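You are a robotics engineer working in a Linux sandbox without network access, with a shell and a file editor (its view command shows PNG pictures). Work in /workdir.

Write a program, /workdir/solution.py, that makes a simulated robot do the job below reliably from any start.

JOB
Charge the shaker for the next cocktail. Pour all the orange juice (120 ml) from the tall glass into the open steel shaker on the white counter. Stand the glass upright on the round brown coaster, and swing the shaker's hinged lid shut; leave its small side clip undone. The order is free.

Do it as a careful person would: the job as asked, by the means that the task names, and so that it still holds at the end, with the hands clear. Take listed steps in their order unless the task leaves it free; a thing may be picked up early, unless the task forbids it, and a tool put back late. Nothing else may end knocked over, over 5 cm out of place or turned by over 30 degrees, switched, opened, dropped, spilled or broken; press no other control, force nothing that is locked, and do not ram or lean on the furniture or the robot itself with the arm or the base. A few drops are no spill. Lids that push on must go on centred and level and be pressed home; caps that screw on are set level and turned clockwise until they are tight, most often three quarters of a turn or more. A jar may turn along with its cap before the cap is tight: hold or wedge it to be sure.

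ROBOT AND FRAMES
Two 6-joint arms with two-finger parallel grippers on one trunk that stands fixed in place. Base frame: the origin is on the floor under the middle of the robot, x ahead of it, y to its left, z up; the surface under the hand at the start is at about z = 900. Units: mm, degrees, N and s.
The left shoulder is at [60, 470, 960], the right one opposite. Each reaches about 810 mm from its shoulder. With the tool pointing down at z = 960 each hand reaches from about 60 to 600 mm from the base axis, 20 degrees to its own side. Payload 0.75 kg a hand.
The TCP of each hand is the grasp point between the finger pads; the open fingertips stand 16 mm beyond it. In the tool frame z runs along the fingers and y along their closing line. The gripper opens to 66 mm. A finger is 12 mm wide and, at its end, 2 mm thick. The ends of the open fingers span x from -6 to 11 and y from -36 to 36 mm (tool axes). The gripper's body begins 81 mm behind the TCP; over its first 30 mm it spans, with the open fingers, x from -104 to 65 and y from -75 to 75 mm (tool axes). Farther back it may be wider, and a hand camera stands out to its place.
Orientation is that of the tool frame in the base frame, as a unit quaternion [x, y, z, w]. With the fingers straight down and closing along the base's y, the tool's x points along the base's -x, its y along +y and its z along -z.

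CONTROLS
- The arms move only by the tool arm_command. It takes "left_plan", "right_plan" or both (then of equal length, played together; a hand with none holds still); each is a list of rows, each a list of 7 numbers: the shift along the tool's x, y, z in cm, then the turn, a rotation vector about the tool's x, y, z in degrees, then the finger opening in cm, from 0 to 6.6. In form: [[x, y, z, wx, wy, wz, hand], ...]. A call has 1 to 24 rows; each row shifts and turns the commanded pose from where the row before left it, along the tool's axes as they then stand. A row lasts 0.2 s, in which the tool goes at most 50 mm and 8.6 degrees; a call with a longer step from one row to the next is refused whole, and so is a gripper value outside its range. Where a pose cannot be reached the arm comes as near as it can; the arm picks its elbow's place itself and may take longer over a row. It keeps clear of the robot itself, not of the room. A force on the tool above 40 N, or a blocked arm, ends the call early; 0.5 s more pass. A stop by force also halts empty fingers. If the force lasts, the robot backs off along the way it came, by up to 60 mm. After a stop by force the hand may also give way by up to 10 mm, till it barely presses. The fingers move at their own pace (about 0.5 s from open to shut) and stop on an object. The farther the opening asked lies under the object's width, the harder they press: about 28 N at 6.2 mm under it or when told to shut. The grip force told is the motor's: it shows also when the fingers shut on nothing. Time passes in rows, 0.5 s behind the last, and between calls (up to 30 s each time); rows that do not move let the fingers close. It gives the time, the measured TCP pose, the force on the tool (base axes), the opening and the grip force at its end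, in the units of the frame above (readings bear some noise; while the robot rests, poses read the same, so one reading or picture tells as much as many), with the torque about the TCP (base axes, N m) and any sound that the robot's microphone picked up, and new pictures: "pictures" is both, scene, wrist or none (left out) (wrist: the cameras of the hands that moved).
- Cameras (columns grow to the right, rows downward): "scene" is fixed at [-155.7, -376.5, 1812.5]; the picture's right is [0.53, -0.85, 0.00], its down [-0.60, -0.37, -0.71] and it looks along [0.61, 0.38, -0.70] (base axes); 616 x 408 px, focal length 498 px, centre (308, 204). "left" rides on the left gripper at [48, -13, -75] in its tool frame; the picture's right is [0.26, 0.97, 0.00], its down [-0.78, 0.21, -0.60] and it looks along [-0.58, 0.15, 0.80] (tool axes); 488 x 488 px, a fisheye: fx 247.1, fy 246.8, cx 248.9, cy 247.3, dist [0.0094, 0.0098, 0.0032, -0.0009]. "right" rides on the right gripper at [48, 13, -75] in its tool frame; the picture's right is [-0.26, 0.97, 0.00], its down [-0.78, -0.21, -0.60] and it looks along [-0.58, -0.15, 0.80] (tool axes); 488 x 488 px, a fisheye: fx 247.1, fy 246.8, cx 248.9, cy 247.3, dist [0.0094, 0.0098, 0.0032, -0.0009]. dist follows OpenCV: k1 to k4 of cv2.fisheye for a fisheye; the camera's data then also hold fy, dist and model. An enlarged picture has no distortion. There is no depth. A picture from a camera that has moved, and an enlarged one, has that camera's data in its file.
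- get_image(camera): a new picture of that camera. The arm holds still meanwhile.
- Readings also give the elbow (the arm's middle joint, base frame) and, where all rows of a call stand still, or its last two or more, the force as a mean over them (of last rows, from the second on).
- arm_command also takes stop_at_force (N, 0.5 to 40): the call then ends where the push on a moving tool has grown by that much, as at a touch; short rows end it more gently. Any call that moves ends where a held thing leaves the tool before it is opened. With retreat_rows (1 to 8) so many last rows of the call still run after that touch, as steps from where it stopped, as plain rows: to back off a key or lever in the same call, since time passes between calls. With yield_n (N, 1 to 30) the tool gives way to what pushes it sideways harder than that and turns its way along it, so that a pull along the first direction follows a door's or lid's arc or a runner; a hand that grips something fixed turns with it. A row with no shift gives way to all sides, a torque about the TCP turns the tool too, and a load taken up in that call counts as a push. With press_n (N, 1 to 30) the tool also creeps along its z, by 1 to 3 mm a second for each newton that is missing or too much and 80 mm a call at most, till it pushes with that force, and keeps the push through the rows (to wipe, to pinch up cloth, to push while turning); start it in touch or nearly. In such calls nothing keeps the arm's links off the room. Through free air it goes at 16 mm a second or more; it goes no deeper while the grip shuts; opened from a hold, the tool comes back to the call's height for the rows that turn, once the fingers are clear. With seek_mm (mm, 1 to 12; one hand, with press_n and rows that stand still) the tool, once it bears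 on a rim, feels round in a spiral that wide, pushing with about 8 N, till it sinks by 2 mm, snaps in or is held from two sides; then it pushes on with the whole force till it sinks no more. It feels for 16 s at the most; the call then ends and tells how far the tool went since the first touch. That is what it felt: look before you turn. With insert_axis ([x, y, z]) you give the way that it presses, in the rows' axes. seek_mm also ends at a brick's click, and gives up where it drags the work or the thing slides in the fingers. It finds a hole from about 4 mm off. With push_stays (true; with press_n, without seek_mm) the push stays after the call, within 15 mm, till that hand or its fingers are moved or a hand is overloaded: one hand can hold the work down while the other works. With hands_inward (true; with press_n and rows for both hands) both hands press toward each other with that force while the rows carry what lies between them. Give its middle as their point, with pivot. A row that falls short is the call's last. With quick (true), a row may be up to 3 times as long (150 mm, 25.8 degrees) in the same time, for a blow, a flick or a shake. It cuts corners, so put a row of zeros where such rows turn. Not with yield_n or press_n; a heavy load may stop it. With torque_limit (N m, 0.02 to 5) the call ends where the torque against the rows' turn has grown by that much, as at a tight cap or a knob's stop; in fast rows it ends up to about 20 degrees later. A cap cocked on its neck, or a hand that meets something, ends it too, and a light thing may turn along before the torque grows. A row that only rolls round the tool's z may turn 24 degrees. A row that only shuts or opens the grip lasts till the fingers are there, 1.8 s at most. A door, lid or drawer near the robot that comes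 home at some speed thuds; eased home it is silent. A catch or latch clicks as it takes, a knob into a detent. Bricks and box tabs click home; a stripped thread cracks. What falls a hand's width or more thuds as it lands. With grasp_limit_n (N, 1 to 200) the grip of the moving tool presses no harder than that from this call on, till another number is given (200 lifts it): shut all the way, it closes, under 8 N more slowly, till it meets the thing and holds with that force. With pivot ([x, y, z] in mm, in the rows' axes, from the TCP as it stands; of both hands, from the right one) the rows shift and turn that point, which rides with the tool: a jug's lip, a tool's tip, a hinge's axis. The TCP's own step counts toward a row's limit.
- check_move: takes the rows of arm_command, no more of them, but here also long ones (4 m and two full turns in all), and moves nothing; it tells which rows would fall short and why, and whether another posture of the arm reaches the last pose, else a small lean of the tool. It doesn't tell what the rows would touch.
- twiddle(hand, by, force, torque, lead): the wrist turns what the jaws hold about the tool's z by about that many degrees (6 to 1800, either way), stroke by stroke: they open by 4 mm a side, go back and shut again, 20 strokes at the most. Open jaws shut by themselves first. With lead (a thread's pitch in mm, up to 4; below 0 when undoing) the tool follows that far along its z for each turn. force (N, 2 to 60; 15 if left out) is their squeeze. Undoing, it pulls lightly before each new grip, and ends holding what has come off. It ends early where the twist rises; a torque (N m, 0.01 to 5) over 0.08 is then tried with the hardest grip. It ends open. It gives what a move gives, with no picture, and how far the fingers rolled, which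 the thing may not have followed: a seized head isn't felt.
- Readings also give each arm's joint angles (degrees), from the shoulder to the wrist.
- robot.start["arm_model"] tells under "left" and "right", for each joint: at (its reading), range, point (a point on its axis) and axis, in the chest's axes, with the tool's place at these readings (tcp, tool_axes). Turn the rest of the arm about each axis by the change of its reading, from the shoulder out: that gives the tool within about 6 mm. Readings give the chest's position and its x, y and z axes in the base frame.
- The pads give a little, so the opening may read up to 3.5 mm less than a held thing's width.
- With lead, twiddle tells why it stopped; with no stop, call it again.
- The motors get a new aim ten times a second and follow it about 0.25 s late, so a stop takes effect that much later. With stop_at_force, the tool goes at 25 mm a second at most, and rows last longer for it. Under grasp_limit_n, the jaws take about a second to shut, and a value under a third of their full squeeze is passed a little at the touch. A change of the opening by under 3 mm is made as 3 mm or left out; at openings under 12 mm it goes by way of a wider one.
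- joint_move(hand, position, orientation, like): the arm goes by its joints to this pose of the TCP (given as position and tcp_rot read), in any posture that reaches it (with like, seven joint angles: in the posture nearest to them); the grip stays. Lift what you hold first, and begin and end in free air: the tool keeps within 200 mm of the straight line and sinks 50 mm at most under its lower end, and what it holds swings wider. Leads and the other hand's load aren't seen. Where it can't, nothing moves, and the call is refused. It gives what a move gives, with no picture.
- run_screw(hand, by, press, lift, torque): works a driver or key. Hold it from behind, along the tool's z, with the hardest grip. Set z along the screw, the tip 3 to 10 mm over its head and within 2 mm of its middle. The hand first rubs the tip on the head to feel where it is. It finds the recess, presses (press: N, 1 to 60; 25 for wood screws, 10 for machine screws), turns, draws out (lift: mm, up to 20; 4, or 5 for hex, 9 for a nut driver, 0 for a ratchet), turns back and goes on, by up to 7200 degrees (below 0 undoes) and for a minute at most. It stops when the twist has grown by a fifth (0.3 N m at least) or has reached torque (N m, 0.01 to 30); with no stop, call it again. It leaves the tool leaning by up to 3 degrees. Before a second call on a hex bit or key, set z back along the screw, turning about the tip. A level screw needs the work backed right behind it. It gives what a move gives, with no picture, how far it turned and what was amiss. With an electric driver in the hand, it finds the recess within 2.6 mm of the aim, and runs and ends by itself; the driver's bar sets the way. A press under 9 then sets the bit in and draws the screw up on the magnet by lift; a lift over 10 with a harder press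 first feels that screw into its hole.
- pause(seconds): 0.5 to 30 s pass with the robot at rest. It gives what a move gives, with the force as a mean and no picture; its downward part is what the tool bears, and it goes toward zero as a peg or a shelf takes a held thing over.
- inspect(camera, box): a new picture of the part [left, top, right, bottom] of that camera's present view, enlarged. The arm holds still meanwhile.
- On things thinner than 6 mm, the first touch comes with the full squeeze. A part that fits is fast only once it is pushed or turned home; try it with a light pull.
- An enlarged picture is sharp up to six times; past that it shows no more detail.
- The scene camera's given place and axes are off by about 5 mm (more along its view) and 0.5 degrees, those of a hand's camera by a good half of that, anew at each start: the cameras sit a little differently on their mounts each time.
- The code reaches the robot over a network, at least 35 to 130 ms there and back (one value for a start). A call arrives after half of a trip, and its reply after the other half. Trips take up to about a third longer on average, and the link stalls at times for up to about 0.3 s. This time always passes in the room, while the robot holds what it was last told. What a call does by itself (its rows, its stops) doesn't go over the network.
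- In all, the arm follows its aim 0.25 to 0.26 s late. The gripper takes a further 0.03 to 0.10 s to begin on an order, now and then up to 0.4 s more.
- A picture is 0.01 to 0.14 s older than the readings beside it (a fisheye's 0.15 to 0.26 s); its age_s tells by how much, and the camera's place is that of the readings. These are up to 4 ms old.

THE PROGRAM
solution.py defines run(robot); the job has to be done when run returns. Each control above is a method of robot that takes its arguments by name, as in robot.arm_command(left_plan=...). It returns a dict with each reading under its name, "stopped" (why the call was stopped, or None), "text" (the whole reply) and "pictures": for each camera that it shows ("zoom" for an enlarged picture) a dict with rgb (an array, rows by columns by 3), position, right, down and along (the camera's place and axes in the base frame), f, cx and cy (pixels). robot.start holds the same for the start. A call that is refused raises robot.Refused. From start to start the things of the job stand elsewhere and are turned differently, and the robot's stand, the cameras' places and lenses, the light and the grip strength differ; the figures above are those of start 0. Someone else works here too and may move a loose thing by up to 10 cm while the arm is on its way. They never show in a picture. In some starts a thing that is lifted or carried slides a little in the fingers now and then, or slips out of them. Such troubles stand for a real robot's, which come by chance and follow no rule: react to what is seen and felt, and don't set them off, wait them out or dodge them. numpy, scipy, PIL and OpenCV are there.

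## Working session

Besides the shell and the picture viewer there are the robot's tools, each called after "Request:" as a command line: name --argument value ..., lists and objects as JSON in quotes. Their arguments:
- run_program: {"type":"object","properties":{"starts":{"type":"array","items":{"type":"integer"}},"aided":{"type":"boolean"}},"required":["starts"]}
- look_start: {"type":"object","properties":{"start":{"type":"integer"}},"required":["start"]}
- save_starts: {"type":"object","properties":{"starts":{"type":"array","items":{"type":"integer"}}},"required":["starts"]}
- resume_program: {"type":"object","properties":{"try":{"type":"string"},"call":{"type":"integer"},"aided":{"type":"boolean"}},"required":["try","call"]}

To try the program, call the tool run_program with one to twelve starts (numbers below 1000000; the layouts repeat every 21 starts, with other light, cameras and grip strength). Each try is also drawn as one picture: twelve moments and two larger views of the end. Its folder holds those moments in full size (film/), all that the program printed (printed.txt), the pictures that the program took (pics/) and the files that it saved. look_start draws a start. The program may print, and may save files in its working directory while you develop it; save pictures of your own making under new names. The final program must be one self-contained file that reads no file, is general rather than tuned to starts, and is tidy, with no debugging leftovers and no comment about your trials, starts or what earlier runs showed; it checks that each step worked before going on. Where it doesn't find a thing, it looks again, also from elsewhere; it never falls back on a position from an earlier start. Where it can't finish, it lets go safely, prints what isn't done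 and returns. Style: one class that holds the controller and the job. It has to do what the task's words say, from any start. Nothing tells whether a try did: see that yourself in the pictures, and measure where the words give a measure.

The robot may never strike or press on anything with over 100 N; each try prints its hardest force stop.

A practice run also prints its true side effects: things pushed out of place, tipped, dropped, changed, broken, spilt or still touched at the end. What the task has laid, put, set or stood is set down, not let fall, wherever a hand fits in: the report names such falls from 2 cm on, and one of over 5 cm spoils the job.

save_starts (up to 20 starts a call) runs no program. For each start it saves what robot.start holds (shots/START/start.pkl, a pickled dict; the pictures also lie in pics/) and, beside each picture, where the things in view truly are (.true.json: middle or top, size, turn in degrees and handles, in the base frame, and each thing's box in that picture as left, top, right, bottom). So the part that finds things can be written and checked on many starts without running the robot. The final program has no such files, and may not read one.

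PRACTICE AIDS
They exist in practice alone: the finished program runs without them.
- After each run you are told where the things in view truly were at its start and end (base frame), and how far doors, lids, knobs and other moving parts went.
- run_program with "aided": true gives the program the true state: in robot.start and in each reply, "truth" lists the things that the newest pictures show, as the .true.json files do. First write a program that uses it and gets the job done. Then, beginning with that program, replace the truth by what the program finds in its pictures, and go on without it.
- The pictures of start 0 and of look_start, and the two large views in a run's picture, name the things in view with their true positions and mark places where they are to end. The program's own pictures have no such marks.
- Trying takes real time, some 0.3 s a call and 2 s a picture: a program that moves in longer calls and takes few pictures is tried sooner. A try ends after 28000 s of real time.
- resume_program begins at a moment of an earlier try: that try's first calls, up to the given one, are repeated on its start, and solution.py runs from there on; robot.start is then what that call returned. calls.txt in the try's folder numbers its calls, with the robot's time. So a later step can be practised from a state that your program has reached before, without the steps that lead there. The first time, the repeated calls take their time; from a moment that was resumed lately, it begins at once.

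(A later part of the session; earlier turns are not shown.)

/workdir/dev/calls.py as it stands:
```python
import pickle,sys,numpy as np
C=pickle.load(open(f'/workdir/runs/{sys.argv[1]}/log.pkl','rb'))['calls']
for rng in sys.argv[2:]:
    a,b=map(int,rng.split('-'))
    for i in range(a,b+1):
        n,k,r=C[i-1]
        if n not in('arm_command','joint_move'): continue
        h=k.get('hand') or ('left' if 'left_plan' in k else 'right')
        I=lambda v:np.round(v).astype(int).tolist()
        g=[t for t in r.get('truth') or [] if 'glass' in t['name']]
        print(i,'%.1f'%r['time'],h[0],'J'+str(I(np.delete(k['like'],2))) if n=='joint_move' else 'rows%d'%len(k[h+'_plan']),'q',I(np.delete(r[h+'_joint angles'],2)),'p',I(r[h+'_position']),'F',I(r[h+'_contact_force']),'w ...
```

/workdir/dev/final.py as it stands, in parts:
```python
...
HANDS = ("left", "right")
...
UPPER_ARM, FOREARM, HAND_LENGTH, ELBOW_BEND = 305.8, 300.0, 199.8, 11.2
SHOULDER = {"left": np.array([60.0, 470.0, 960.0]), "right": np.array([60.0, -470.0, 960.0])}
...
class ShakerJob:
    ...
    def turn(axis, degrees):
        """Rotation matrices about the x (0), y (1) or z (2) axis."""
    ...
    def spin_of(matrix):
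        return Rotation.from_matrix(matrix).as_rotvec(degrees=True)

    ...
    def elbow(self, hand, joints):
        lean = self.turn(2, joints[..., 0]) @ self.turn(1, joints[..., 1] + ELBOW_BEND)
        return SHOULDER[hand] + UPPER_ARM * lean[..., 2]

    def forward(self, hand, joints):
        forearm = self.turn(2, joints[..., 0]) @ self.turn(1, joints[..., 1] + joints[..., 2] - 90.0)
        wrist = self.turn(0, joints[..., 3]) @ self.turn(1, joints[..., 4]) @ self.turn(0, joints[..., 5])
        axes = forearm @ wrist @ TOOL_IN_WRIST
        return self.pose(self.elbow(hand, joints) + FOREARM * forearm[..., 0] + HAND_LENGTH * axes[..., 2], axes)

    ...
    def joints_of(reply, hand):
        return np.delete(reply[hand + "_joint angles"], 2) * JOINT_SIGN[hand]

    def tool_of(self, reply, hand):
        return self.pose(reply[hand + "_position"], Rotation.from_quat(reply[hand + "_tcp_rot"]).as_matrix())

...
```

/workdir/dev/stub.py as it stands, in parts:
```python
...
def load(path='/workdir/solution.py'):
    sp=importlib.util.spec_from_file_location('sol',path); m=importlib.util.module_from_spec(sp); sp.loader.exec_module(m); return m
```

```bash
cd /workdir/dev; cat stub.py; cat > t_fric.py <<'E'
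import pickle,glob,sys,numpy as np
from stub import *
import final
from final import *
J=None
rows=[]
for f in sorted(glob.glob('/workdir/runs/01[0-9]_start*/log.pkl')):
    D=pickle.load(open(f,'rb'))
    class R: start=D['start']
    J=ShakerJob(R)
    prev={h:J.home[h] for h in HANDS}
    for i,(n,k,r) in enumerate(D['calls']):
        if n not in('arm_command','joint_move'): continue
        h=k.get('hand') or ('left' if 'left_plan' in k else 'right')
        q=J.joints_of(r,h)
        P=J.forward(h,q); Ps=J.forward(h,q+0.01*np.eye(6))
        Jac=np.vstack([((Ps[:,:3,3]-P[:3,3])/1000).T, np.radians(J.spin_of(Ps[:,:3,:3]@P[:3,:3].T)).T])/np.radians(.01)
        w=np.r_[r[h+'_contact_force'],r[h+'_torque']]
        tau=Jac.T@w
        rows.append((f.split('/')[-2],i+1,h,q,q-prev[h],w,tau,r[h+'_width'],bool(r['stopped']),Jac)); prev[h]=q
pickle.dump(rows,open('fric.pkl','wb'))
tau=np.array([r[6] for r in rows]); dq=np.array([r[4] for r in rows]); wd=np.array([r[7] for r in rows])
np.set_printoptions(precision=2,suppress=True,linewidth=200)
for j in range(6):
    print(j,'up',np.percentile(tau[dq[:,j]>1,j],[5,25,50,75,95]),'down',np.percentile(tau[dq[:,j]<-1,j],[5,25,50,75,95]))
for r in sorted(rows,key=lambda r:-np.linalg.norm(r[5][:3]))[:25]:
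    print(r[0],r[1],r[2][0],r[3].round().astype(int),'F %.0f'%np.linalg.norm(r[5][:3]),r[6],r[7],'STOP'*r[8])
E
python t_fric.py
```

```text
import pickle,sys,numpy as np,importlib.util
class Stub:
    class Refused(Exception): pass
    def __init__(s,n): s.start=pickle.load(open(f'/workdir/shots/{n}/start.pkl','rb'))
def load(path='/workdir/solution.py'):
    sp=importlib.util.spec_from_file_location('sol',path); m=importlib.util.module_from_spec(sp); sp.loader.exec_module(m); return m
0 up [-3.69 -1.52 -0.34  0.56  2.6 ] down [-1.68 -0.47  0.38  1.87  4.23]
1 up [-3.2  -2.18 -1.39  0.45  1.76] down [-0.39  0.86  3.4   5.25  8.46]
2 up [-4.79 -3.22 -2.02 -0.36  4.17] down [0.23 2.11 3.28 4.53 6.2 ]
3 up [-1.02 -0.16  0.02  0.44  1.25] down [-1.13 -0.43 -0.08  0.13  1.16]
4 up [-2.86 -1.07  0.64  2.18  3.9 ] down [-3.97 -1.89 -0.61  0.82  2.98]
5 up [-0.16 -0.04  0.03  0.06  0.11] down [-0.11 -0.07 -0.03  0.03  0.14]
011_start4 73 r [ 33  28  92  10 -30 -14] F 39 [  2.34 -25.25 -16.31  -0.67  -7.07   0.26] 59.6 
011_start1 55 r [  34   59   32 -100  -63   94] F 38 [ 4.58  0.26  2.96 -0.67 -6.42  0.07] 58.3 
011_start1 51 r [ 34  56  36 -97 -63  91] F 37 [ 4.5  -0.03  3.   -0.89 -6.62  0.06] 58.5 
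011_start1 56 r [  34   60   30 -100  -63   94] F 37 [ 5.14 -0.38  2.36 -0.74 -6.06 -0.1 ] 58.3 
011_start4 72 r [ 33  27  90  13 -25 -16] F 37 [  3.52 -18.15 -16.71  -0.55  -5.42   0.57] 59.9 
011_start10 27 r [ 61  39  42 -27  23  24] F 36 [-4.28  2.59  5.93  0.01  3.98  0.02] 58.2 
011_start4 88 r [ 30  25  99  -4 -33  -2] F 36 [  0.13 -21.91 -15.34  -0.13  -6.58  -0.37] 59.6 
011_start8 61 r [ 71  43  38 -40  25  76] F 34 [ 3.98  7.26  0.99  0.55 -2.09 -0.  ] 58.5 
011_start10 37 r [47 45 38 69 33 48] F 32 [ 5.25 -1.21  2.32 -0.36  3.69 -0.22] 58.0 
010_start0 81 l [-56  33  55  35  44 -43] F 31 [ -3.24  -9.03 -10.5    1.1   -5.52  -0.05] 0.0 
011_start10 59 r [60 35 57 -2 17  7] F 31 [-0.56  2.86  6.76  0.01  3.39  0.03] 58.0 STOP
011_start3 36 l [-21  28  59 -58  52  98] F 31 [ 4.18  4.55 -2.47 -0.19 -4.56 -0.14] 58.3 
011_start10 55 r [ 61  40  40 -17  26  24] F 31 [-1.69  3.34  5.74 -0.01  3.62 -0.07] 58.0 STOP
011_start1 66 r [ 33  59  44 -88 -51  79] F 31 [ 5.17 -0.45  2.72 -1.   -5.    0.03] 58.3 STOP
011_start10 51 r [50 42 44 60 30 32] F 30 [ 4.78 -1.45  2.75 -0.37  3.42 -0.25] 58.0 
011_start8 57 r [ 72  43  39 -56  26  61] F 30 [-4.66 -1.36  2.28  0.05  2.97  0.08] 58.5 
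011_start3 84 l [-54  22  58  14  46 -14] F 30 [-2.21 -0.05 -5.68 -0.08 -4.45  0.02] 0.0 
011_start4 101 l [-27  27  51  41  38 -46] F 30 [-1.69  1.99 -3.4   0.14 -3.46 -0.05] 0.0 
011_start4 60 r [  34   32   69 -103  -31   89] F 30 [-3.15  7.17 -0.58  0.05  2.89  0.04] 60.7 
011_start4 71 r [ 34  27  90  13 -26 -16] F 29 [  3.1  -17.26 -14.25  -0.41  -5.38   0.58] 59.6 
011_start10 57 r [61 38 49 -8 20 14] F 29 [-0.69  1.71  5.25  0.08  3.17  0.06] 58.0 STOP
011_start6 26 r [ 75  27  61 110 -72 -72] F 29 [ 5.84  4.97 -1.78 -0.12  5.26 -0.15] 58.3 
011_start4 50 r [ 18  50  63 -98 -87  64] F 29 [-5.68  3.62 -2.26  0.79  5.38  0.06] 65.9 
011_start1 69 r [ 32  55  50 -89 -51  79] F 29 [ 4.25 -0.05  3.3  -1.25 -3.88 -0.02] 58.3 STOP
010_start7 29 r [ 35  32  63 -99 -40  60] F 29 [-3.67  7.12  0.07 -0.2   3.39  0.01] 58.0 
```

```bash
cd /workdir; python dev/calls.py 011_start8 56-64; python dev/calls.py 011_start4 19-32; grep -n "STOP\|plan" runs/011_start10/dev.txt | cut -c1-200
```

```text
56 63.2 r J[65, 4, 84, -42, 18, 46] q [65, 4, 84, -40, 18, 45] p [335, 30, 1229] F [3, 1, -12] w 58.5  
57 64.9 r J[72, 43, 39, -56, 26, 61] q [72, 43, 39, -56, 26, 61] p [355, 201, 1159] F [-5, -29, -6] w 58.5  
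60 66.4 r rows2 q [72, 43, 38, -58, 25, 63] p [356, 203, 1161] F [-5, -21, -4] w 58.5  
61 69.2 r rows10 q [71, 43, 38, -40, 25, 76] p [349, 207, 1143] F [8, 33, -1] w 58.5  
62 70.2 r rows8 q [71, 43, 39, -41, 25, 78] p [351, 207, 1136] F [2, 1, -1] w 58.5 STOP 
64 72.3 r J[72, 44, 39, -59, 25, 64] q [72, 43, 39, -58, 25, 63] p [356, 203, 1160] F [-3, -18, -4] w 58.5  
19 24.7 l rows10 q [44, 34, 73, -78, -22, 75] p [498, -61, 1053] F [3, -1, -13] w 58.5  
22 26.8 l J[43, 17, 80, -69, 8, 70] q [44, 30, 76, -73, -8, 72] p [530, -22, 1063] F [-7, 8, 1] w 58.5 STOP 
24 29.0 l J[43, 16, 79, -63, 16, 64] q [44, 29, 78, -65, 3, 66] p [556, 12, 1049] F [-6, 8, 2] w 58.5 STOP 
26 31.4 l J[42, 18, 74, -60, 27, 62] q [43, 28, 75, -65, 18, 66] p [586, 60, 1055] F [1, 0, 0] w 58.5 STOP 
28 33.1 l J[43, 34, 69, -76, -2, 76] q [43, 34, 70, -70, -2, 70] p [568, -16, 1068] F [-8, 10, 6] w 58.5  
29 34.3 l J[44, 39, 63, -87, -22, 85] q [44, 39, 63, -86, -22, 84] p [523, -74, 1058] F [-16, 15, -1] w 58.5  
31 35.7 l rows3 q [44, 40, 65, -80, -22, 77] p [524, -74, 1035] F [2, -1, 1] w 58.5  
32 36.7 l rows2 q [44, 41, 65, -79, -22, 76] p [525, -73, 1030] F [2, -1, 2] w 58.5  
17:[8 0s]  plan {'cost': 1, 'hand': 'right', 'gap': 32, 'bearing': 55} [0 0 0] [ 24  19 107 -57 -37  44] [ 30  31  79 -76 -25  70]
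27:[24 26s]  plan {'cost': 7, 'hand': 'right', 'gap': 20, 'bearing': 51, 'side': -78, 'offset': 0} [0 0 0] [ 61  40  41 -25  24  26] [47 45 38 71 34 50]
32:[40 63s] STOP arm_command stopped in row 15 (right hand): the force on the tool passed its limit at 40 N (the readings are from after the stop); the commanded pose is now the measured one
36:[41 63s]  plan {'cost': 7, 'hand': 'right', 'gap': 20, 'bearing': 51, 'side': -78, 'offset': 0} [0 0 0] [ 61  40  41 -25  24  26] [47 45 38 71 34 50]
38:[42 65s] STOP joint_move stopped (right hand): the force on the tool passed its limit at 40 N (the readings are from after the stop); the commanded pose is now the measured one
43:[43 65s]  plan {'cost': 7, 'hand': 'right', 'gap': 20, 'bearing': 51, 'side': -78, 'offset': 0} [0 0 0] [ 61  40  41 -25  24  26] [47 45 38 71 34 50]
47:[55 96s] STOP arm_command stopped in row 15 (right hand): the force on the tool passed its limit at 40 N (the readings are from after the stop); the commanded pose is now the measured one
51:[56 96s]  plan {'cost': 1, 'hand': 'right', 'gap': 38, 'bearing': 30} [0 0 0] [ 55  -8 142  43 -38 -30] [ 49  -2 126  45 -27 -37]
54:[57 98s] STOP joint_move stopped (right hand): the force on the tool passed its limit at 40 N (the readings are from after the stop); the commanded pose is now the measured one
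59:[58 98s]  plan {'cost': 1, 'hand': 'right', 'gap': 38, 'bearing': 30} [0 0 0] [ 55  -8 142  42 -38 -30] [ 49  -2 126  45 -27 -37]
62:[59 99s] STOP joint_move stopped (right hand): the force on the tool passed its limit at 40 N (the readings are from after the stop); the commanded pose is now the measured one
67:[60 99s]  plan {'cost': 1, 'hand': 'right', 'gap': 38, 'bearing': 30} [0 0 0] [ 55  -8 142  42 -38 -30] [ 49  -2 126  45 -27 -37]
70:[61 101s] STOP joint_move stopped (right hand): the force on the tool passed its limit at 40 N (the readings are from after the stop); the commanded pose is now the measured one
75:[62 101s]  plan {'cost': 12, 'hand': 'left', 'gap': 29} [-26 -22  55] [-11  43  44  97 -68 -95] [-20  19  98  79 -60 -61]
```

```bash
cd /workdir/dev; cat > t_fric2.py <<'E'
import pickle,numpy as np
from final import *
rows=pickle.load(open('fric.pkl','rb'))
J=ShakerJob.__new__(ShakerJob)
np.set_printoptions(precision=2,suppress=True,linewidth=200)
out=[]
for r in rows:
    h,q=r[2],r[3]
    W=lambda q:(lambda P:P[...,:3,3]-HAND_LENGTH*P[...,:3,2])(J.forward(h,q))
    Jw=((W(q+.01*np.eye(6))-W(q))/1000).T[:,:3]/np.radians(.01)
    F=r[5][:3]+(np.array([0,0,2.7]) if 50<r[7]<63 else 0)
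    out.append(Jw.T@F)
out=np.array(out); dq=np.array([r[4] for r in rows])
for j in range(3):
    print(j,'up',np.percentile(out[dq[:,j]>1,j],[2,10,25,50,75,90,98]),'down',np.percentile(out[dq[:,j]<-1,j],[2,10,25,50,75,90,98]))
for i in sorted(range(len(rows)),key=lambda i:-np.linalg.norm(rows[i][5][:3]))[:25]:
    r=rows[i]; print(r[0],r[1],r[2][0],r[3].round().astype(int),'F %.0f'%np.linalg.norm(r[5][:3]),out[i],r[4][:3],r[5][3:])
reach=np.array([np.linalg.norm((J.forward(r[2],r[3])[:3,3]-SHOULDER[r[2]])[:2]) for r in rows])
for a in range(200,800,100):
    m=(reach>a)&(reach<a+100); print(a,m.sum(),np.percentile(np.abs(out[m]),90,axis=0))
E
python t_fric2.py
```

```text
0 up [-1.67 -0.79 -0.65 -0.4  -0.16  0.11  0.79] down [-0.52 -0.12  0.13  0.41  0.69  1.01  1.76]
1 up [-4.76 -2.96 -2.48 -1.95 -1.41 -1.02 -0.35] down [-2.62  1.36  2.4   3.27  4.55  5.29  6.3 ]
2 up [-3.06 -2.42 -1.95 -1.56 -0.91  0.42  2.28] down [-1.5   0.31  1.52  2.04  2.55  2.87  3.27]
011_start4 73 r [ 33  28  92  10 -30 -14] F 39 [  1.64 -19.21  -9.75] [-0.3  1.   1.5] [0.05 0.47 0.09]
011_start1 55 r [  34   59   32 -100  -63   94] F 38 [-1.66 -2.92  0.56] [ 0.6  3.3 -4.2] [ 0.2   0.09 -0.04]
011_start1 51 r [ 34  56  36 -97 -63  91] F 37 [-2.03 -2.89  0.9 ] [  6.4  29.2 -49.5] [0.16 0.13 0.43]
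011_start1 56 r [  34   60   30 -100  -63   94] F 37 [-0.77 -3.33  0.19] [ 0.3  0.7 -1.2] [-0.02 -0.17 -0.38]
011_start4 72 r [ 33  27  90  13 -25 -16] F 37 [  2.19 -13.53 -11.58] [-0.1 -0.2  0. ] [0.24 0.78 0.02]
011_start10 27 r [ 61  39  42 -27  23  24] F 36 [-2.47 -2.37  1.61] [ 12.   31.2 -39.5] [ 0.35 -0.19  0.28]
011_start4 88 r [ 30  25  99  -4 -33  -2] F 36 [  0.08 -16.48  -9.42] [0.  0.9 1.3] [-0.59  0.25  0.01]
011_start8 61 r [ 71  43  38 -40  25  76] F 34 [1.69 6.62 1.03] [-0.7  0.  -0.2] [-0.2   0.1  -0.16]
011_start10 37 r [47 45 38 69 33 48] F 32 [ 1.92 -4.16  0.06] [-3.3  2.9 -6.1] [ 0.07 -0.28 -0.4 ]
010_start0 81 l [-56  33  55  35  44 -43] F 31 [-1.13 -3.81 -5.28] [-0.2 -0.2  0.9] [0.16 0.17 0.19]
011_start10 59 r [60 35 57 -2 17  7] F 31 [-0.39 -1.93  2.57] [-0.4 -2.1  8.1] [ 0.42 -0.2   0.03]
011_start3 36 l [-21  28  59 -58  52  98] F 31 [ 0.32  5.63 -0.86] [-2.1 -1.9 -1.1] [-0.11  0.27 -0.33]
011_start10 55 r [ 61  40  40 -17  26  24] F 31 [-0.76 -1.6   1.44] [ 4.9  0.  -7. ] [ 0.27 -0.27  0.08]
011_start1 66 r [ 33  59  44 -88 -51  79] F 31 [ 0.04 -2.67  1.27] [-0.9 -2.6  5.2] [0.14 0.06 0.36]
011_start10 51 r [50 42 44 60 30 32] F 30 [ 1.91 -4.73  0.13] [-2.2  1.4 -3.2] [-0.01 -0.32 -0.28]
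011_start8 57 r [ 72  43  39 -56  26  61] F 30 [-2.18 -4.41 -0.09] [  6.7  39.4 -45.1] [ 0.28 -0.07  0.37]
011_start3 84 l [-54  22  58  14  46 -14] F 30 [-1.01  4.24 -1.39] [ 4.4 -2.6  5. ] [0.39 0.25 0.16]
011_start4 101 l [-27  27  51  41  38 -46] F 30 [ 0.32  4.78 -0.62] [-0.1 -2.4  7.2] [0.02 0.32 0.19]
011_start4 60 r [  34   32   69 -103  -31   89] F 30 [-0.39  6.48 -0.71] [ 11.6 -11.4   9.8] [0.14 0.07 0.28]
011_start4 71 r [ 34  27  90  13 -26 -16] F 29 [  2.09 -12.76  -9.24] [-0.2 -0.1  0.3] [ 0.59  0.11 -0.07]
011_start10 57 r [61 38 49 -8 20 14] F 29 [-0.32 -2.86  1.29] [ 0.1 -2.3  8.6] [ 0.13 -0.01  0.  ]
011_start6 26 r [ 75  27  61 110 -72 -72] F 29 [ 0.88  5.37 -0.87] [-1.6 -3.1  1.7] [-0.25 -0.14 -0.3 ]
011_start4 50 r [ 18  50  63 -98 -87  64] F 29 [-0.47  4.38 -1.5 ] [ 3.3 -0.8  2. ] [-0.07  0.1   0.36]
011_start1 69 r [ 32  55  50 -89 -51  79] F 29 [ 0.16 -2.51  1.6 ] [-0.9 -3.4  5.6] [-0.11 -0.07 -0.39]
010_start7 29 r [ 35  32  63 -99 -40  60] F 29 [-0.32  6.02 -0.46] [ 0.1 -0.6  1.2] [-0.08  0.09  0.31]
200 34 [0.46 2.71 2.64]
300 60 [0.64 2.73 2.43]
400 105 [0.65 3.15 2.58]
500 174 [0.83 4.68 2.64]
600 176 [1.02 5.96 2.92]
700 76 [1.68 4.57 1.9 ]
```

```bash
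cd /workdir; sed -n 1,75p runs/011_start4/dev.txt | cut -c1-170 | grep -v "fit glass\|SETBACK"; sed -n 20,28p runs/011_start4/calls.txt | cut -c1-250
```

```text
[0 0s] survey
[0 0s]   fit fingers left m 0.98 sh 1.00 su 1.1 
[0 0s]   fit fingers right m 0.97 sh 1.00 su 2.1 
[0 0s] find shaker
[1 0s]   match shaker scene 40.0 m 0.32 sh 1.00 err [-349 -352    0] yaw 0
[2 0s]   match shaker scene 40.0 m 0.33 sh 1.00 err [-349 -433    0] yaw 0
[3 0s]   match shaker scene 40.0 m 0.70 sh 1.00 err [10 16  0] yaw 1
[3 0s] find glass
[4 0s]   match glass scene 40.0 m 0.87 sh 1.00 err [ 4 13  0] tilt 0/0
[4 0s] find coaster
[5 0s]   match coaster scene 40.0 m 0.94 sh 1.00 err [ 5 15  0]
[5 0s] find measure
[6 0s]   match measure scene 40.0 m 0.71 sh 1.00 err [10 16  0]
[6 0s] pour_juice
[6 0s]  plan {'cost': 1, 'hand': 'left', 'gap': 32, 'bearing': -70} [0 0 0] [-39  20 105  58 -37 -45] [-45  33  75  79 -25 -73]
[6 0s] take_glass
[6 0s] park right
[6 0s] travel left
[21 25s]   fit shaker scene m 0.71 sh 1.00 su 0.3 err [11 14  0] yaw 1
[21 25s]  plan {'cost': 3, 'hand': 'left', 'gap': 21, 'bearing': 9, 'side': -78, 'offset': 0} [0 0 0] [-28   2  99  85  36 -93] [-38  23  76  87  75  22]
[21 25s] travel left
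[21 25s] REFUSED joint_move it found no way there; nothing moved [ 42.   0.   0.  86. -60.  39.  66.]
[22 27s] STOP joint_move stopped (left hand): the force on the tool passed its limit at 40 N (the readings are from after the stop); the commanded pose is now the measure
[22 27s] pour_juice
[23 27s]   fit shaker scene m 0.70 sh 0.97 su 0.3 err [11 13  0] yaw 1
[23 27s]  plan {'cost': 3, 'hand': 'left', 'gap': 21, 'bearing': 9, 'side': -78, 'offset': 0} [0 0 0] [-28   2  99  85  36 -93] [-38  23  76  87  75  22]
[23 27s] travel left
[23 27s] REFUSED joint_move it found no way there; nothing moved [ 42.   2.   0.  81. -52.  39.  57.]
[24 29s] STOP joint_move stopped (left hand): the force on the tool passed its limit at 40 N (the readings are from after the stop); the commanded pose is now the measure
[24 29s] pour_juice
[25 29s]   fit shaker scene m 0.71 sh 0.90 su 0.1 err [11 13  0] yaw 1
[25 29s]  plan {'cost': 4, 'hand': 'left', 'gap': 21, 'bearing': 9, 'side': -78, 'offset': 0} [0 0 0] [-28   2  99  85  36 -93] [-38  23  76  87  75  22]
[25 29s] travel left
[25 29s] REFUSED joint_move it found no way there; nothing moved [ 41.   7.   0.  70. -56.  51.  59.]
[26 31s] STOP joint_move stopped (left hand): the force on the tool passed its limit at 40 N (the readings are from after the stop); the commanded pose is now the measure
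[26 31s] stand_glass
[27 31s]   fit coaster scene m 0.94 sh 1.00 su 0.8 err [ 9 10 -1]
[27 31s]  plan {'cost': 7, 'hand': 'left', 'gap': 31, 'bearing': -68} [0 0 0] [-40  30  88  63 -31 -53] [-44  40  64  90 -24 -84]
[27 31s] travel left
[27 31s] REFUSED joint_move it found no way there; nothing moved [ 44.  39.   0.  63. -87. -22.  85.]
[30 34s] lower_glass
[41 49s]  plan {'cost': 17, 'hand': 'right', 'gap': 11, 'bearing': 107} [0 0 0] [ 11  49  58 -97 -94  72] [ 22  46  56 -94 -84  79]
[41 49s] take_glass
[41 49s] park left
[41 49s] travel left
[43 53s] travel right
[59 73s]  plan {'cost': 1, 'hand': 'right', 'gap': 23, 'bearing': 25} [0 0 0] [ 35  21 109  17 -37 -12] [ 34  28  89  22 -23 -19]
[59 73s] travel right
[59 73s] REFUSED joint_move it found no way there; nothing moved [  46.   20.    0.   79. -108.   22.  104.]
[60 75s] REFUSED joint_move it found no way there; nothing moved [  46.   20.    0.   79. -108.   22.  104.]
[62 78s] REFUSED joint_move it found no way there; nothing moved [ 34.  27.   0.  90.  18. -22. -22.]
[62 78s] REFUSED joint_move it found no way there; nothing moved [ 40.  24.   0.  84. -44.  -0.  41.]
[65 83s] TRUTH moved coaster [613.0, -137.0, 903.0] [618.0, -144.0, 903.0] yaw -170.0 -171.0 tilt 0
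[66 83s]   fit coaster scene m -0.01 sh 0.50 su 0.0 err [ 1 15 -1]
[67 83s]   match coaster scene 125.0 m 0.80 sh 0.55 err [6 8 0]
[68 83s] lower_glass
20 24.8 s get_image
21 25.0 s inspect
22 26.8 s joint_move
23 27.2 s inspect
24 29.0 s joint_move
25 29.5 s inspect
26 31.4 s joint_move
27 31.4 s inspect
28 33.1 s joint_move
```

View /workdir/runs/011_start4/film.png

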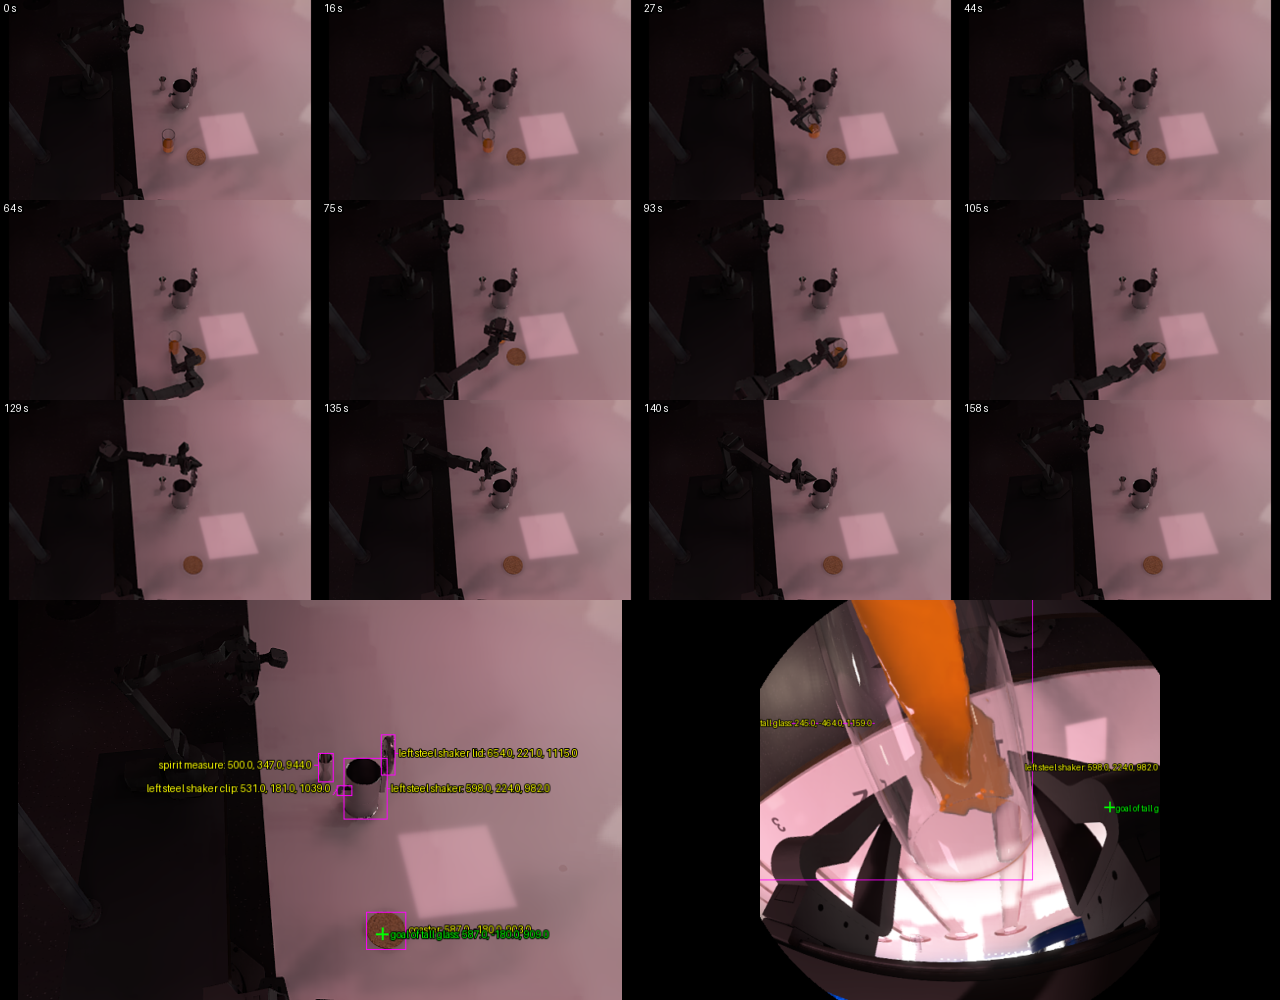

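```bash
cd /workdir; python dev/calls.py 011_start4 57-75; python dev/calls.py 011_start10 38-43 53-62; python - <<'E'
import pickle
C=pickle.load(open('/workdir/runs/011_start4/log.pkl','rb'))['calls']
for i in (62,63,64,65): 
    n,k,r=C[i-1]; print(i,n,k.get('position'),[ (t['centre'],t['tilt']) for t in r.get('truth') or [] if 'glass' in t['name']])
print(C[21][2])
E
```

```text
57 70.6 r rows3 q [22, 49, 64, -97, -82, 65] p [501, -77, 960] F [9, 3, -1] w 58.8  
58 72.8 r rows8 q [22, 43, 60, -98, -83, 75] p [502, -75, 1038] F [-3, 0, -11] w 60.3  
60 75.0 r J[34, 32, 69, -103, -31, 89] q [34, 32, 69, -103, -31, 89] p [556, -14, 1067] F [24, 16, -6] w 60.7  
61 76.4 r J[40, 26, 74, -105, -5, 97] q [40, 26, 74, -106, -5, 97] p [569, -24, 1107] F [19, 12, -13] w 60.7  
62 77.6 r J[46, 20, 79, -108, 22, 104] q [46, 21, 79, -106, 21, 103] p [560, -57, 1159] F [19, 18, -4] w 59.9  
63 79.2 r J[43, 22, 82, -75, 10, 72] q [43, 22, 82, -75, 10, 72] p [559, -54, 1092] F [0, 2, 0] w 59.9  
64 80.6 r J[40, 24, 84, -44, 0, 41] q [40, 24, 84, -67, 0, 64] p [559, -52, 1061] F [-1, 3, 0] w 59.9  
65 82.8 r J[34, 27, 90, 18, -22, -22] q [34, 26, 89, 18, -22, -21] p [614, -119, 1056] F [4, 2, 5] w 59.9  
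69 84.7 r rows4 q [34, 27, 90, 14, -26, -16] p [615, -121, 1056] F [4, 5, 14] w 59.9  
70 86.1 r rows4 q [34, 27, 90, 13, -26, -16] p [616, -122, 1055] F [0, 5, 22] w 59.9  
71 87.7 r rows5 q [34, 27, 90, 13, -26, -16] p [616, -124, 1054] F [5, 9, 27] w 59.6  
72 89.3 r rows5 q [33, 27, 90, 13, -25, -16] p [617, -126, 1054] F [13, 14, 31] w 59.9  
73 93.1 r rows16 q [33, 28, 92, 10, -30, -14] p [616, -129, 1047] F [-7, 0, 38] w 59.6  
74 97.5 r rows22 q [33, 29, 93, 9, -34, -13] p [616, -129, 1042] F [3, 3, -1] w 59.6 STOP 
38 56.3 r rows15 q [47, 45, 38, 69, 33, 48] p [475, 131, 1146] F [-19, -17, -5] w 58.0  
39 59.9 r rows15 q [56, 40, 46, 22, 23, 27] p [444, 149, 1109] F [-5, -8, -12] w 58.0  
40 63.3 r rows15 q [61, 40, 40, -20, 24, 25] p [440, 151, 1154] F [1, -1, -1] w 58.0 STOP 
42 65.3 r J[61, 40, 41, -27, 23, 23] q [61, 40, 41, -25, 24, 23] p [443, 148, 1158] F [-6, -12, -5] w 58.0 STOP 
53 89.1 r rows15 q [47, 46, 38, 71, 34, 45] p [474, 132, 1144] F [-17, -17, -4] w 58.0  
54 92.7 r rows15 q [56, 40, 47, 24, 23, 25] p [442, 147, 1107] F [3, 3, -9] w 58.0  
55 96.1 r rows15 q [61, 40, 40, -17, 26, 24] p [438, 148, 1153] F [-12, -25, -13] w 58.0 STOP 
57 97.7 r J[61, 21, 74, 25, 3, -19] q [61, 38, 49, -8, 20, 14] p [421, 154, 1126] F [-13, -24, -9] w 58.0 STOP 
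59 99.4 r J[59, 15, 85, 22, 1, -16] q [60, 35, 57, -2, 17, 7] p [413, 147, 1094] F [-14, -26, -10] w 58.0 STOP 
61 101.3 r J[62, 20, 83, 31, -4, -24] q [62, 30, 72, 14, 5, -9] p [382, 134, 1074] F [-15, -16, -8] w 58.0 STOP 
62 joint_move [549.0280840036314, -67.92231309270791, 1202.6494209066457] [([560.0, -65.0, 1078.0], 4)]
63 joint_move [558.132868546355, -55.7130216778084, 1102.224997667561] [([545.0, -69.0, 1016.0], 8)]
64 joint_move [558.0965596511498, -51.8213301683528, 1071.4688515481926] [([545.0, -66.0, 990.0], 9)]
65 joint_move [615.2086397626047, -123.0983475148948, 1060.7741565439844] [([619.0, -134.0, 983.0], 5)]
{'stopped': 'stopped (left hand): the force on the tool passed its limit at 40 N (the readings are from after the stop); the commanded pose is now the measured one', 'time': 26.8, 'left_position': [530.0, -22.2, 1063.1], 'left_tcp_rot': [0.341, 0.707, -0.276, 0.555], 'left_contact_force': [-7.3, 7.9, 0.6], 'left_torque': [0.0, 0.03, 0.21], 'left_width': 58.5, 'left_gripper_force': 28.3, 'left_joint angles': [44.0, 29.5, 0.0, 76.5, -72.9, -8.3, 71.5], 'left_elbow': [202.9, 331.9, 1191.9], 'right_position': [300.1, -470.4, 1158.2], 'right_tcp_rot': [-0.001, 1.0, -0.002, -0.004], 'right_contact_force': [-1.1, -0.5, -1.1], 'right_torque': [0.02, 0.01, -0.02], 'right_width': 65.9, 'right_gripper_force': 0.0, 'right_joint angles': [0.1, -19.3, 0.0, 90.8, -0.2, 109.0, -0.1], 'right_elbow': [17.1, -470.0, 1263.2], 'chest position': [0.2, -0.2, 959.9], 'chest axes': [[1.0, 0.0001, 0.0], [-0.0001, 1.0, 0.0001], [0.0, -0.0001, 1.0]], 'stops so far': '1, the hardest at 40 N', 'stopped (left hand)': 'the force on the tool passed its limit at 40 N (the readings are from after the stop); the commanded pose is now the measured one', 'truth': [{'name': 'tall glass',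 'centre': [509.0, -37.0, 1058.0], 'size': [64.0, 62.0, 150.0], 'yaw': -93.0, 'tilt': 3, 'foot_top_z': [981.0, 1135.0]}, {'name': 'left steel shaker', 'centre': [598.0, 224.0, 982.0], 'size': [105.0, 117.0, 164.0], 'yaw': -93.0, 'tilt': 0, 'foot_top_z': [900.0, 1064.0]}, {'name': 'coaster', 'centre': [613.0, -137.0, 903.0], 'size': [100.0, 100.0, 6.0], 'yaw': -170.0, 'tilt': 0, 'foot_top_z': [900.0, 906.0]}, {'name': 'left steel shaker lid', 'centre': [654.0, 221.0, 1115.0], 'handles': [[660.0, 221.0, 1177.0]], 'moves': 'turns', 'axis': [0.05, 1.0, 0.0], 'pivot': [649.0, 221.0, 1058.0], 'now': 95.0, 'shut_open': [0.0, 105.0]}, {'name': 'left steel shaker clip', 'centre': [531.0, 181.0, 1039.0], 'handles': [[516.0, 170.0, 1043.0]], 'moves': 'turns', 'axis': [0.58, -0.82, 0.0], 'pivot': [548.0, 192.0, 1025.0], 'now': 50.0, 'shut_open': [0.0, 50.0]}, {'name': 'spirit measure', 'centre': [500.0, 347.0, 944.0], 'size': [44.0, 42.0, 88.0], 'yaw': -90.0, 'tilt': 0, 'foot_top_z': [900.0, 988.0]}]}
```

```bash
cd /workdir/dev; cat > t_slide.py <<'E'
import pickle,glob,sys,numpy as np
from final import *
for f in sorted(glob.glob(f'/workdir/runs/{sys.argv[1]}/log.pkl')):
    D=pickle.load(open(f,'rb'))
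    class R: start=D['start']
    J=ShakerJob(R); out=[]
    last=None
    for i,(n,k,r) in enumerate(D['calls']):
        if n not in('arm_command','joint_move'): continue
        h=k.get('hand') or ('left' if 'left_plan' in k else 'right')
        g=[t for t in r.get('truth') or [] if 'glass' in t['name']]
        if g and 50<r[h+'_width']<63:
            P=J.tool_of(r,h); d=np.linalg.inv(P)@[*g[0]['centre'],1]
            s='%d:%s w%.1f t%d'%(i+1,d[:3].round().astype(int).tolist(),r[h+'_width'],g[0]['tilt'])
            if last is None or np.linalg.norm(d[:3]-last[0])>5 or abs(r[h+'_width']-last[1])>.5: out.append(s); last=(d[:3],r[h+'_width'])
        else: last=None
    print(f.split('/')[-2],' | '.join(out))
E
python t_slide.py '01*'; sed -n 50,75p ../runs/011_start4/dev.txt | cut -c1-150 | grep "glass"
```

```text
010_start0 19:[9, -18, -1] w58.2 t0 | 25:[3, -19, 1] w58.2 t14 | 32:[15, -15, 4] w58.2 t29 | 34:[20, -8, 5] w58.2 t55 | 35:[21, -1, 7] w58.2 t77 | 36:[20, 5, 8] w58.2 t95 | 37:[16, 12, 8] w58.2 t117 | 39:[6, -21, 3] w58.2 t3 | 42:[9, -13, 0] w58.2 t17 | 44:[10, -9, 4] w58.2 t6
010_start2 25:[4, -5, -4] w57.6 t0 | 30:[-3, -5, -8] w57.6 t4 | 31:[-6, -1, -10] w57.6 t2 | 39:[0, -4, -10] w57.6 t59 | 41:[4, -2, -9] w57.6 t98 | 45:[-5, -1, -10] w57.6 t5 | 49:[-3, -4, -6] w57.6 t13 | 57:[1, -8, -5] w57.6 t1
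010_start7 18:[1, -27, -8] w58.7 t0 | 22:[-7, -18, -18] w58.0 t2 | 28:[7, -25, -17] w58.0 t29 | 31:[21, -20, -15] w58.0 t56 | 32:[28, -12, -15] w58.0 t78 | 33:[31, -4, -15] w58.0 t96 | 34:[31, 7, -15] w58.0 t118 | 36:[-4, -22, -20] w57.0 t5 | 39:[8, -21, -2] w57.0 t7 | 41:[11, -15, -3] w57.0 t10 | 42:[8, -10, -5] w57.0 t10 | 43:[13, -22, -4] w57.0 t9 | 44:[16, -14, 0] w57.0 t1
011_start1 22:[4, -7, -2] w58.5 t0 | 28:[1, -3, -5] w58.5 t1 | 33:[-3, 1, -4] w58.5 t54 | 36:[1, 5, -5] w58.3 t116 | 38:[-3, 2, -5] w58.3 t61 | 39:[1, -3, -4] w58.3 t1 | 45:[4, -6, 0] w58.3 t0 | 50:[0, -10, -7] w58.3 t2
011_start10 21:[2, -7, -6] w58.2 t0 | 31:[-1, -3, -7] w58.2 t30 | 33:[-2, 2, -8] w58.2 t56 | 36:[1, 6, -8] w58.0 t96 | 39:[-3, 1, -8] w58.0 t53 | 40:[0, -6, -7] w58.0 t9 | 49:[-2, 1, -8] w58.0 t56 | 51:[1, 6, -9] w58.0 t96 | 54:[-3, 0, -8] w58.0 t53 | 55:[0, -6, -7] w58.0 t11 | 64:[3, 1, -5] w58.0 t79
011_start3 22:[-5, 14, -7] w58.3 t0 | 26:[-5, 6, -10] w58.3 t2 | 28:[-4, 10, -7] w58.3 t15 | 32:[-8, 8, -13] w58.3 t3 | 36:[-3, 8, -11] w58.3 t32 | 37:[3, 7, -10] w58.3 t58 | 38:[6, 4, -8] w58.3 t80 | 40:[6, -4, -5] w58.3 t119 | 42:[-7, 7, -13] w58.3 t4 | 45:[-3, 12, -7] w58.3 t16 | 47:[2, 4, -5] w58.3 t9 | 48:[-4, 12, -6] w58.3 t2
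011_start4 18:[7, -27, 3] w58.5 t0 | 24:[1, -24, -3] w58.5 t6 | 26:[-1, -22, -6] w58.5 t9 | 28:[3, -26, -2] w58.5 t3 | 29:[10, -25, 4] w58.5 t1 | 57:[-13, 0, -13] w58.8 t0 | 58:[63, 7, -1] w60.3 t1 | 60:[71, 5, -1] w60.7 t9 | 61:[76, 3, 1] w60.7 t6 | 62:[82, 0, 2] w59.9 t4 | 64:[74, 2, 2] w59.9 t9 | 65:[74, -10, 3] w59.9 t5 | 73:[67, -11, -5] w59.6 t4 | 74:[62, -13, -8] w59.6 t3 | 89:[53, -14, -13] w59.2 t0 | 91:[55, -1, -9] w59.2 t27 | 92:[59, 9, -3] w58.8 t51
011_start5 24:[2, -17, -6] w58.0 t0 | 28:[2, -7, -4] w58.0 t4 | 33:[-5, -9, -6] w58.0 t30 | 36:[-13, -3, -6] w58.0 t78 | 38:[-13, 7, -6] w57.8 t118 | 40:[-10, -6, -6] w57.8 t60 | 41:[0, -10, -4] w58.0 t3 | 47:[4, -13, -4] w57.8 t2
011_start6 16:[9, -6, 6] w58.3 t0 | 20:[7, 2, 8] w58.3 t3 | 21:[1, 4, 10] w58.3 t1 | 28:[-1, 6, 4] w58.3 t78 | 31:[1, 9, 0] w58.3 t118 | 32:[1, 4, 9] w58.3 t3 | 36:[18, -4, 5] w58.3 t4
011_start8 23:[10, 7, 6] w60.3 t0 | 26:[4, 5, -1] w60.3 t6 | 32:[2, 8, -5] w60.3 t2 | 51:[-1, 18, -7] w58.3 t2 | 56:[-2, 12, -5] w58.5 t7 | 61:[5, 13, -7] w58.5 t32 | 64:[-3, 14, -7] w58.5 t2 | 69:[5, 15, -6] w58.5 t30 | 73:[-3, 16, -7] w58.5 t2 | 77:[4, 14, -7] w58.5 t30 | 92:[0, 12, -9] w57.9 t55
011_start9 21:[2, 6, -2] w58.0 t0 | 26:[0, -5, -4] w58.0 t2 | 31:[4, -2, -3] w58.0 t57 | 37:[-1, -5, -3] w58.0 t2 | 40:[3, 2, -1] w58.0 t1
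[30 34s]   fit glass left m 0.76 sh 1.00 su 0.1 err [ 9 12 -2] tilt 0/1
[30 34s] lower_glass
[41 49s]   fit glass left m 0.80 sh 1.00 su 0.1 err [ 9 12  0] tilt 0/0
[41 49s] take_glass
[47 60s]   fit glass right m 0.86 sh 1.00 su 2.2 err [ 8 12 -1] tilt 1/0
[49 62s]   fit glass right m 0.76 sh 1.00 su 2.4 err [ 6 10  1] tilt 1/0
[52 65s]   fit glass right m 0.73 sh 1.00 su 1.9 err [4 9 1] tilt 1/0
[55 67s]   fit glass right m 0.69 sh 1.00 su 1.2 err [3 8 1] tilt 1/0
[59 73s]   fit glass right m 0.12 sh 0.92 su 3.6 err [14 -5 68] tilt 8/1
[68 83s]   fit glass right m 0.07 sh 0.93 su 2.5 err [ 9  9 63] tilt 4/5
[68 83s] lower_glass
```

```bash
cd /workdir/dev; cat > t_fric3.py <<'E'
import pickle,numpy as np
from final import *
rows=[r for r in pickle.load(open('fric.pkl','rb')) if not (r[0]=='011_start4' and r[1]>68 and r[1]<92)]
np.set_printoptions(precision=2,suppress=True,linewidth=200)
dq=np.array([r[4] for r in rows])
for lam in (0,0.02,0.05):
  out=[]
  for r in rows:
    Jv=r[9][:3]
    F=r[5][:3]+(np.array([0,0,2.7]) if 50<r[7]<63 else 0)
    out.append(np.linalg.solve(Jv[:,:3],(Jv@Jv.T+lam**2*np.eye(3))@F))
  out=np.array(out); print('lam',lam)
  for j in range(3):
    print(j,'up',np.percentile(out[dq[:,j]>1,j],[2,10,25,50,75,90,98]),'down',np.percentile(out[dq[:,j]<-1,j],[2,10,25,50,75,90,98]))
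  if lam==0:
    for i in sorted(range(len(rows)),key=lambda i:-np.linalg.norm(rows[i][5][:3]))[:20]:
        r=rows[i]; print(r[0],r[1],r[2][0],r[3].round().astype(int),'F %.0f'%np.linalg.norm(r[5][:3]),out[i],r[4][:3])
E
python t_fric3.py
```

```text
lam 0
0 up [-5.09 -3.93 -1.94 -0.56  0.58  1.92  4.12] down [-2.83 -1.53 -0.58  0.52  2.4   4.59  5.66]
1 up [-6.24 -4.5  -3.53 -2.28 -1.18  0.01  1.1 ] down [-2.72  0.57  1.53  2.76  4.98  6.31  8.16]
2 up [-9.37 -6.76 -5.16 -3.3  -1.66  2.04  6.4 ] down [-3.13  1.1   2.37  4.01  6.1   8.   10.84]
011_start1 55 r [  34   59   32 -100  -63   94] F 38 [ 5.46 -9.04 15.38] [ 0.6  3.3 -4.2]
011_start1 51 r [ 34  56  36 -97 -63  91] F 37 [ 4.88 -8.49 13.71] [  6.4  29.2 -49.5]
011_start1 56 r [  34   60   30 -100  -63   94] F 37 [ 6.35 -9.97 15.51] [ 0.3  0.7 -1.2]
011_start10 27 r [ 61  39  42 -27  23  24] F 36 [-5.04 -0.01  7.97] [ 12.   31.2 -39.5]
011_start8 61 r [ 71  43  38 -40  25  76] F 34 [ 4.61  5.97 -2.72] [-0.7  0.  -0.2]
011_start10 37 r [47 45 38 69 33 48] F 32 [ 6.51 -4.94  4.98] [-3.3  2.9 -6.1]
010_start0 81 l [-56  33  55  35  44 -43] F 31 [ -3.95  -7.14 -15.66] [-0.2 -0.2  0.9]
011_start10 59 r [60 35 57 -2 17  7] F 31 [-0.61  0.91  7.91] [-0.4 -2.1  8.1]
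011_start3 36 l [-21  28  59 -58  52  98] F 31 [ 5.33  4.98 -8.18] [-2.1 -1.9 -1.1]
011_start10 55 r [ 61  40  40 -17  26  24] F 31 [-2.02  0.73  7.64] [ 4.9  0.  -7. ]
011_start1 66 r [ 33  59  44 -88 -51  79] F 31 [ 5.65 -6.07  7.76] [-0.9 -2.6  5.2]
011_start10 51 r [50 42 44 60 30 32] F 30 [ 5.81 -4.49  4.28] [-2.2  1.4 -3.2]
011_start8 57 r [ 72  43  39 -56  26  61] F 30 [-5.69 -4.18  3.68] [  6.7  39.4 -45.1]
011_start3 84 l [-54  22  58  14  46 -14] F 30 [ -2.67   1.17 -10.13] [ 4.4 -2.6  5. ]
011_start4 101 l [-27  27  51  41  38 -46] F 30 [-2.45  3.03 -6.76] [-0.1 -2.4  7.2]
011_start4 60 r [  34   32   69 -103  -31   89] F 30 [-4.23  6.31 -3.32] [ 11.6 -11.4   9.8]
011_start10 57 r [61 38 49 -8 20 14] F 29 [-0.78 -0.66  5.91] [ 0.1 -2.3  8.6]
011_start6 26 r [ 75  27  61 110 -72 -72] F 29 [ 6.7   6.76 -8.9 ] [-1.6 -3.1  1.7]
011_start4 50 r [ 18  50  63 -98 -87  64] F 29 [ -6.09   7.83 -10.  ] [ 3.3 -0.8  2. ]
011_start1 69 r [ 32  55  50 -89 -51  79] F 29 [ 5.45 -4.9   7.04] [-0.9 -3.4  5.6]
lam 0.02
0 up [-5.09 -3.93 -1.94 -0.56  0.57  1.92  4.12] down [-2.83 -1.53 -0.58  0.52  2.4   4.6   5.67]
1 up [-6.26 -4.52 -3.56 -2.3  -1.21 -0.02  1.07] down [-2.74  0.57  1.55  2.79  5.    6.35  8.17]
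2 up [-9.42 -6.8  -5.19 -3.31 -1.68  2.04  6.43] down [-3.15  1.13  2.4   4.02  6.14  8.1  10.92]
lam 0.05
0 up [-5.09 -3.93 -1.95 -0.57  0.56  1.91  4.14] down [-2.83 -1.52 -0.57  0.54  2.41  4.61  5.67]
1 up [-6.39 -4.6  -3.68 -2.39 -1.33 -0.12  0.9 ] down [-2.85  0.63  1.63  2.93  5.13  6.52  8.2 ]
2 up [-9.69 -6.95 -5.33 -3.36 -1.78  2.02  6.72] down [-3.21  1.18  2.54  4.06  6.21  8.29 11.29]
```

```bash
cd /workdir/dev; cat > t_fric4.py <<'E'
import pickle,numpy as np
from final import *
rows=[r for r in pickle.load(open('fric.pkl','rb')) if not (r[0]=='011_start4' and r[1]>68 and r[1]<92) and not r[8]]
np.set_printoptions(precision=2,suppress=True,linewidth=200)
J=ShakerJob.__new__(ShakerJob)
X=[];Y=[];S=[]
for r in rows:
    h,q=r[2],r[3]
    P=J.forward(h,q); wc=P[:3,3]-HAND_LENGTH*P[:3,2]
    Jac=r[9].copy(); arm=(wc-P[:3,3])/1000
    Jac[:3]+=np.cross(Jac[3:].T,arm).T
    held=50<r[7]<63
    F=r[5][:3]+(np.array([0,0,2.7]) if held else 0)
    tau=Jac.T@np.r_[F,r[5][3:]]
    e=J.elbow(h,q)-SHOULDER[h]
    out=J.turn(2,q[0])[:,0]
    X.append([e@out/300,(wc-J.elbow(h,q))@out/300,(P[:3,3]-SHOULDER[h])@out/600*held,*r[4],q[2]]); Y.append(tau); S.append(r[0]+r[2][0])
X=np.array(X);Y=np.array(Y);S=np.array(S)
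for j in range(6):
    for sg in (1,-1):
        m=X[:,3+j]*sg>2
        A=np.c_[np.ones(m.sum()),X[m,:3]]; c=np.linalg.lstsq(A,Y[m,j],rcond=None)[0]
        print(j,sg,m.sum(),np.percentile(Y[m,j],[5,25,50,75,95]),'fit',c,'res',np.std(Y[m,j]-A@c).round(2))
for s in np.unique(S):
    m=S==s
    print(s,m.sum(),[ (np.median(Y[m&(X[:,3+j]*sg>2),j]).round(1).item()) for j in range(3) for sg in(1,-1)])
E
python t_fric4.py 2>/dev/null
```

```text
0 1 123 [-0.79 -0.4  -0.23 -0.08  0.38] fit [-0.1  -0.22 -0.14  0.11] res 0.44
0 -1 103 [-0.16  0.17  0.31  0.5   1.15] fit [0.1  0.38 0.14 0.03] res 0.44
1 1 162 [-3.81 -2.31 -1.96 -1.53 -0.99] fit [-0.31 -1.22 -1.27 -0.4 ] res 0.91
1 -1 134 [1.53 2.45 3.36 4.46 5.74] fit [1.03 2.04 1.81 0.84] res 0.95
2 1 151 [-2.19 -1.77 -1.51 -1.1  -0.12] fit [-2.62  0.59  1.03  0.42] res 0.67
2 -1 161 [-0.27  1.62  2.    2.36  2.74] fit [ 3.3  -0.53 -1.32 -0.41] res 0.83
3 1 146 [-0.21 -0.13 -0.1  -0.07  0.08] fit [-0.07 -0.02 -0.03  0.01] res 0.08
3 -1 165 [-0.08  0.05  0.09  0.13  0.19] fit [ 0.13  0.02 -0.04 -0.02] res 0.07
4 1 168 [-0.45 -0.41 -0.36 -0.32 -0.12] fit [-0.37  0.02  0.    0.05] res 0.16
4 -1 152 [0.19 0.34 0.39 0.42 0.48] fit [ 0.52 -0.02 -0.15 -0.08] res 0.15
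5 1 180 [-0.17 -0.04  0.02  0.06  0.1 ] fit [ 0.05 -0.03 -0.03 -0.01] res 0.08
5 -1 142 [-0.11 -0.07 -0.03  0.03  0.16] fit [ 0.    0.03 -0.02 -0.02] res 0.08
010_start0l 17 [-0.2, 0.4, -2.3, 2.3, -1.8, 1.9]
010_start0r 41 [-0.3, 0.2, -2.0, 3.2, -2.2, 2.3]
010_start2l 17 [-0.4, 0.1, -1.8, 2.0, -1.7, 2.1]
010_start2r 44 [-0.3, 0.3, -2.0, 3.8, -1.5, 2.0]
010_start7l 19 [-0.2, 0.5, -1.4, 3.6, -1.5, 1.9]
010_start7r 41 [-0.4, 0.3, -1.3, 2.6, -1.4, 1.7]
011_start10l 16 [-0.0, -0.1, -3.0, 3.8, -1.6, 1.4]
011_start10r 34 [-0.2, 0.7, -2.4, 3.3, -1.6, 2.1]
011_start1r 35 [-0.2, 0.7, -2.2, 4.5, -1.4, 1.6]
011_start3l 58 [-0.1, 0.2, -2.2, 4.7, -1.4, 2.3]
011_start3r 10 [-0.5, 0.2, -1.0, 3.0, -1.8, 2.5]
011_start4l 44 [-0.2, 0.4, -2.4, 3.9, -1.4, 1.7]
011_start4r 19 [-0.2, 0.3, -2.2, 6.3, -0.7, 2.4]
011_start5l 15 [-0.3, 0.5, -1.7, 2.8, -1.5, 1.9]
011_start5r 43 [-0.3, 0.1, -1.7, 3.2, -1.8, 2.3]
011_start6r 45 [-0.3, 0.3, -1.8, 3.4, -1.4, 1.7]
011_start8r 44 [-0.2, 0.3, -1.8, 3.3, -1.8, 2.5]
011_start9l 13 [-0.3, 0.2, -1.6, 2.6, -1.3, 1.9]
011_start9r 30 [-0.1, 0.3, -1.2, 3.0, -1.3, 2.0]
```

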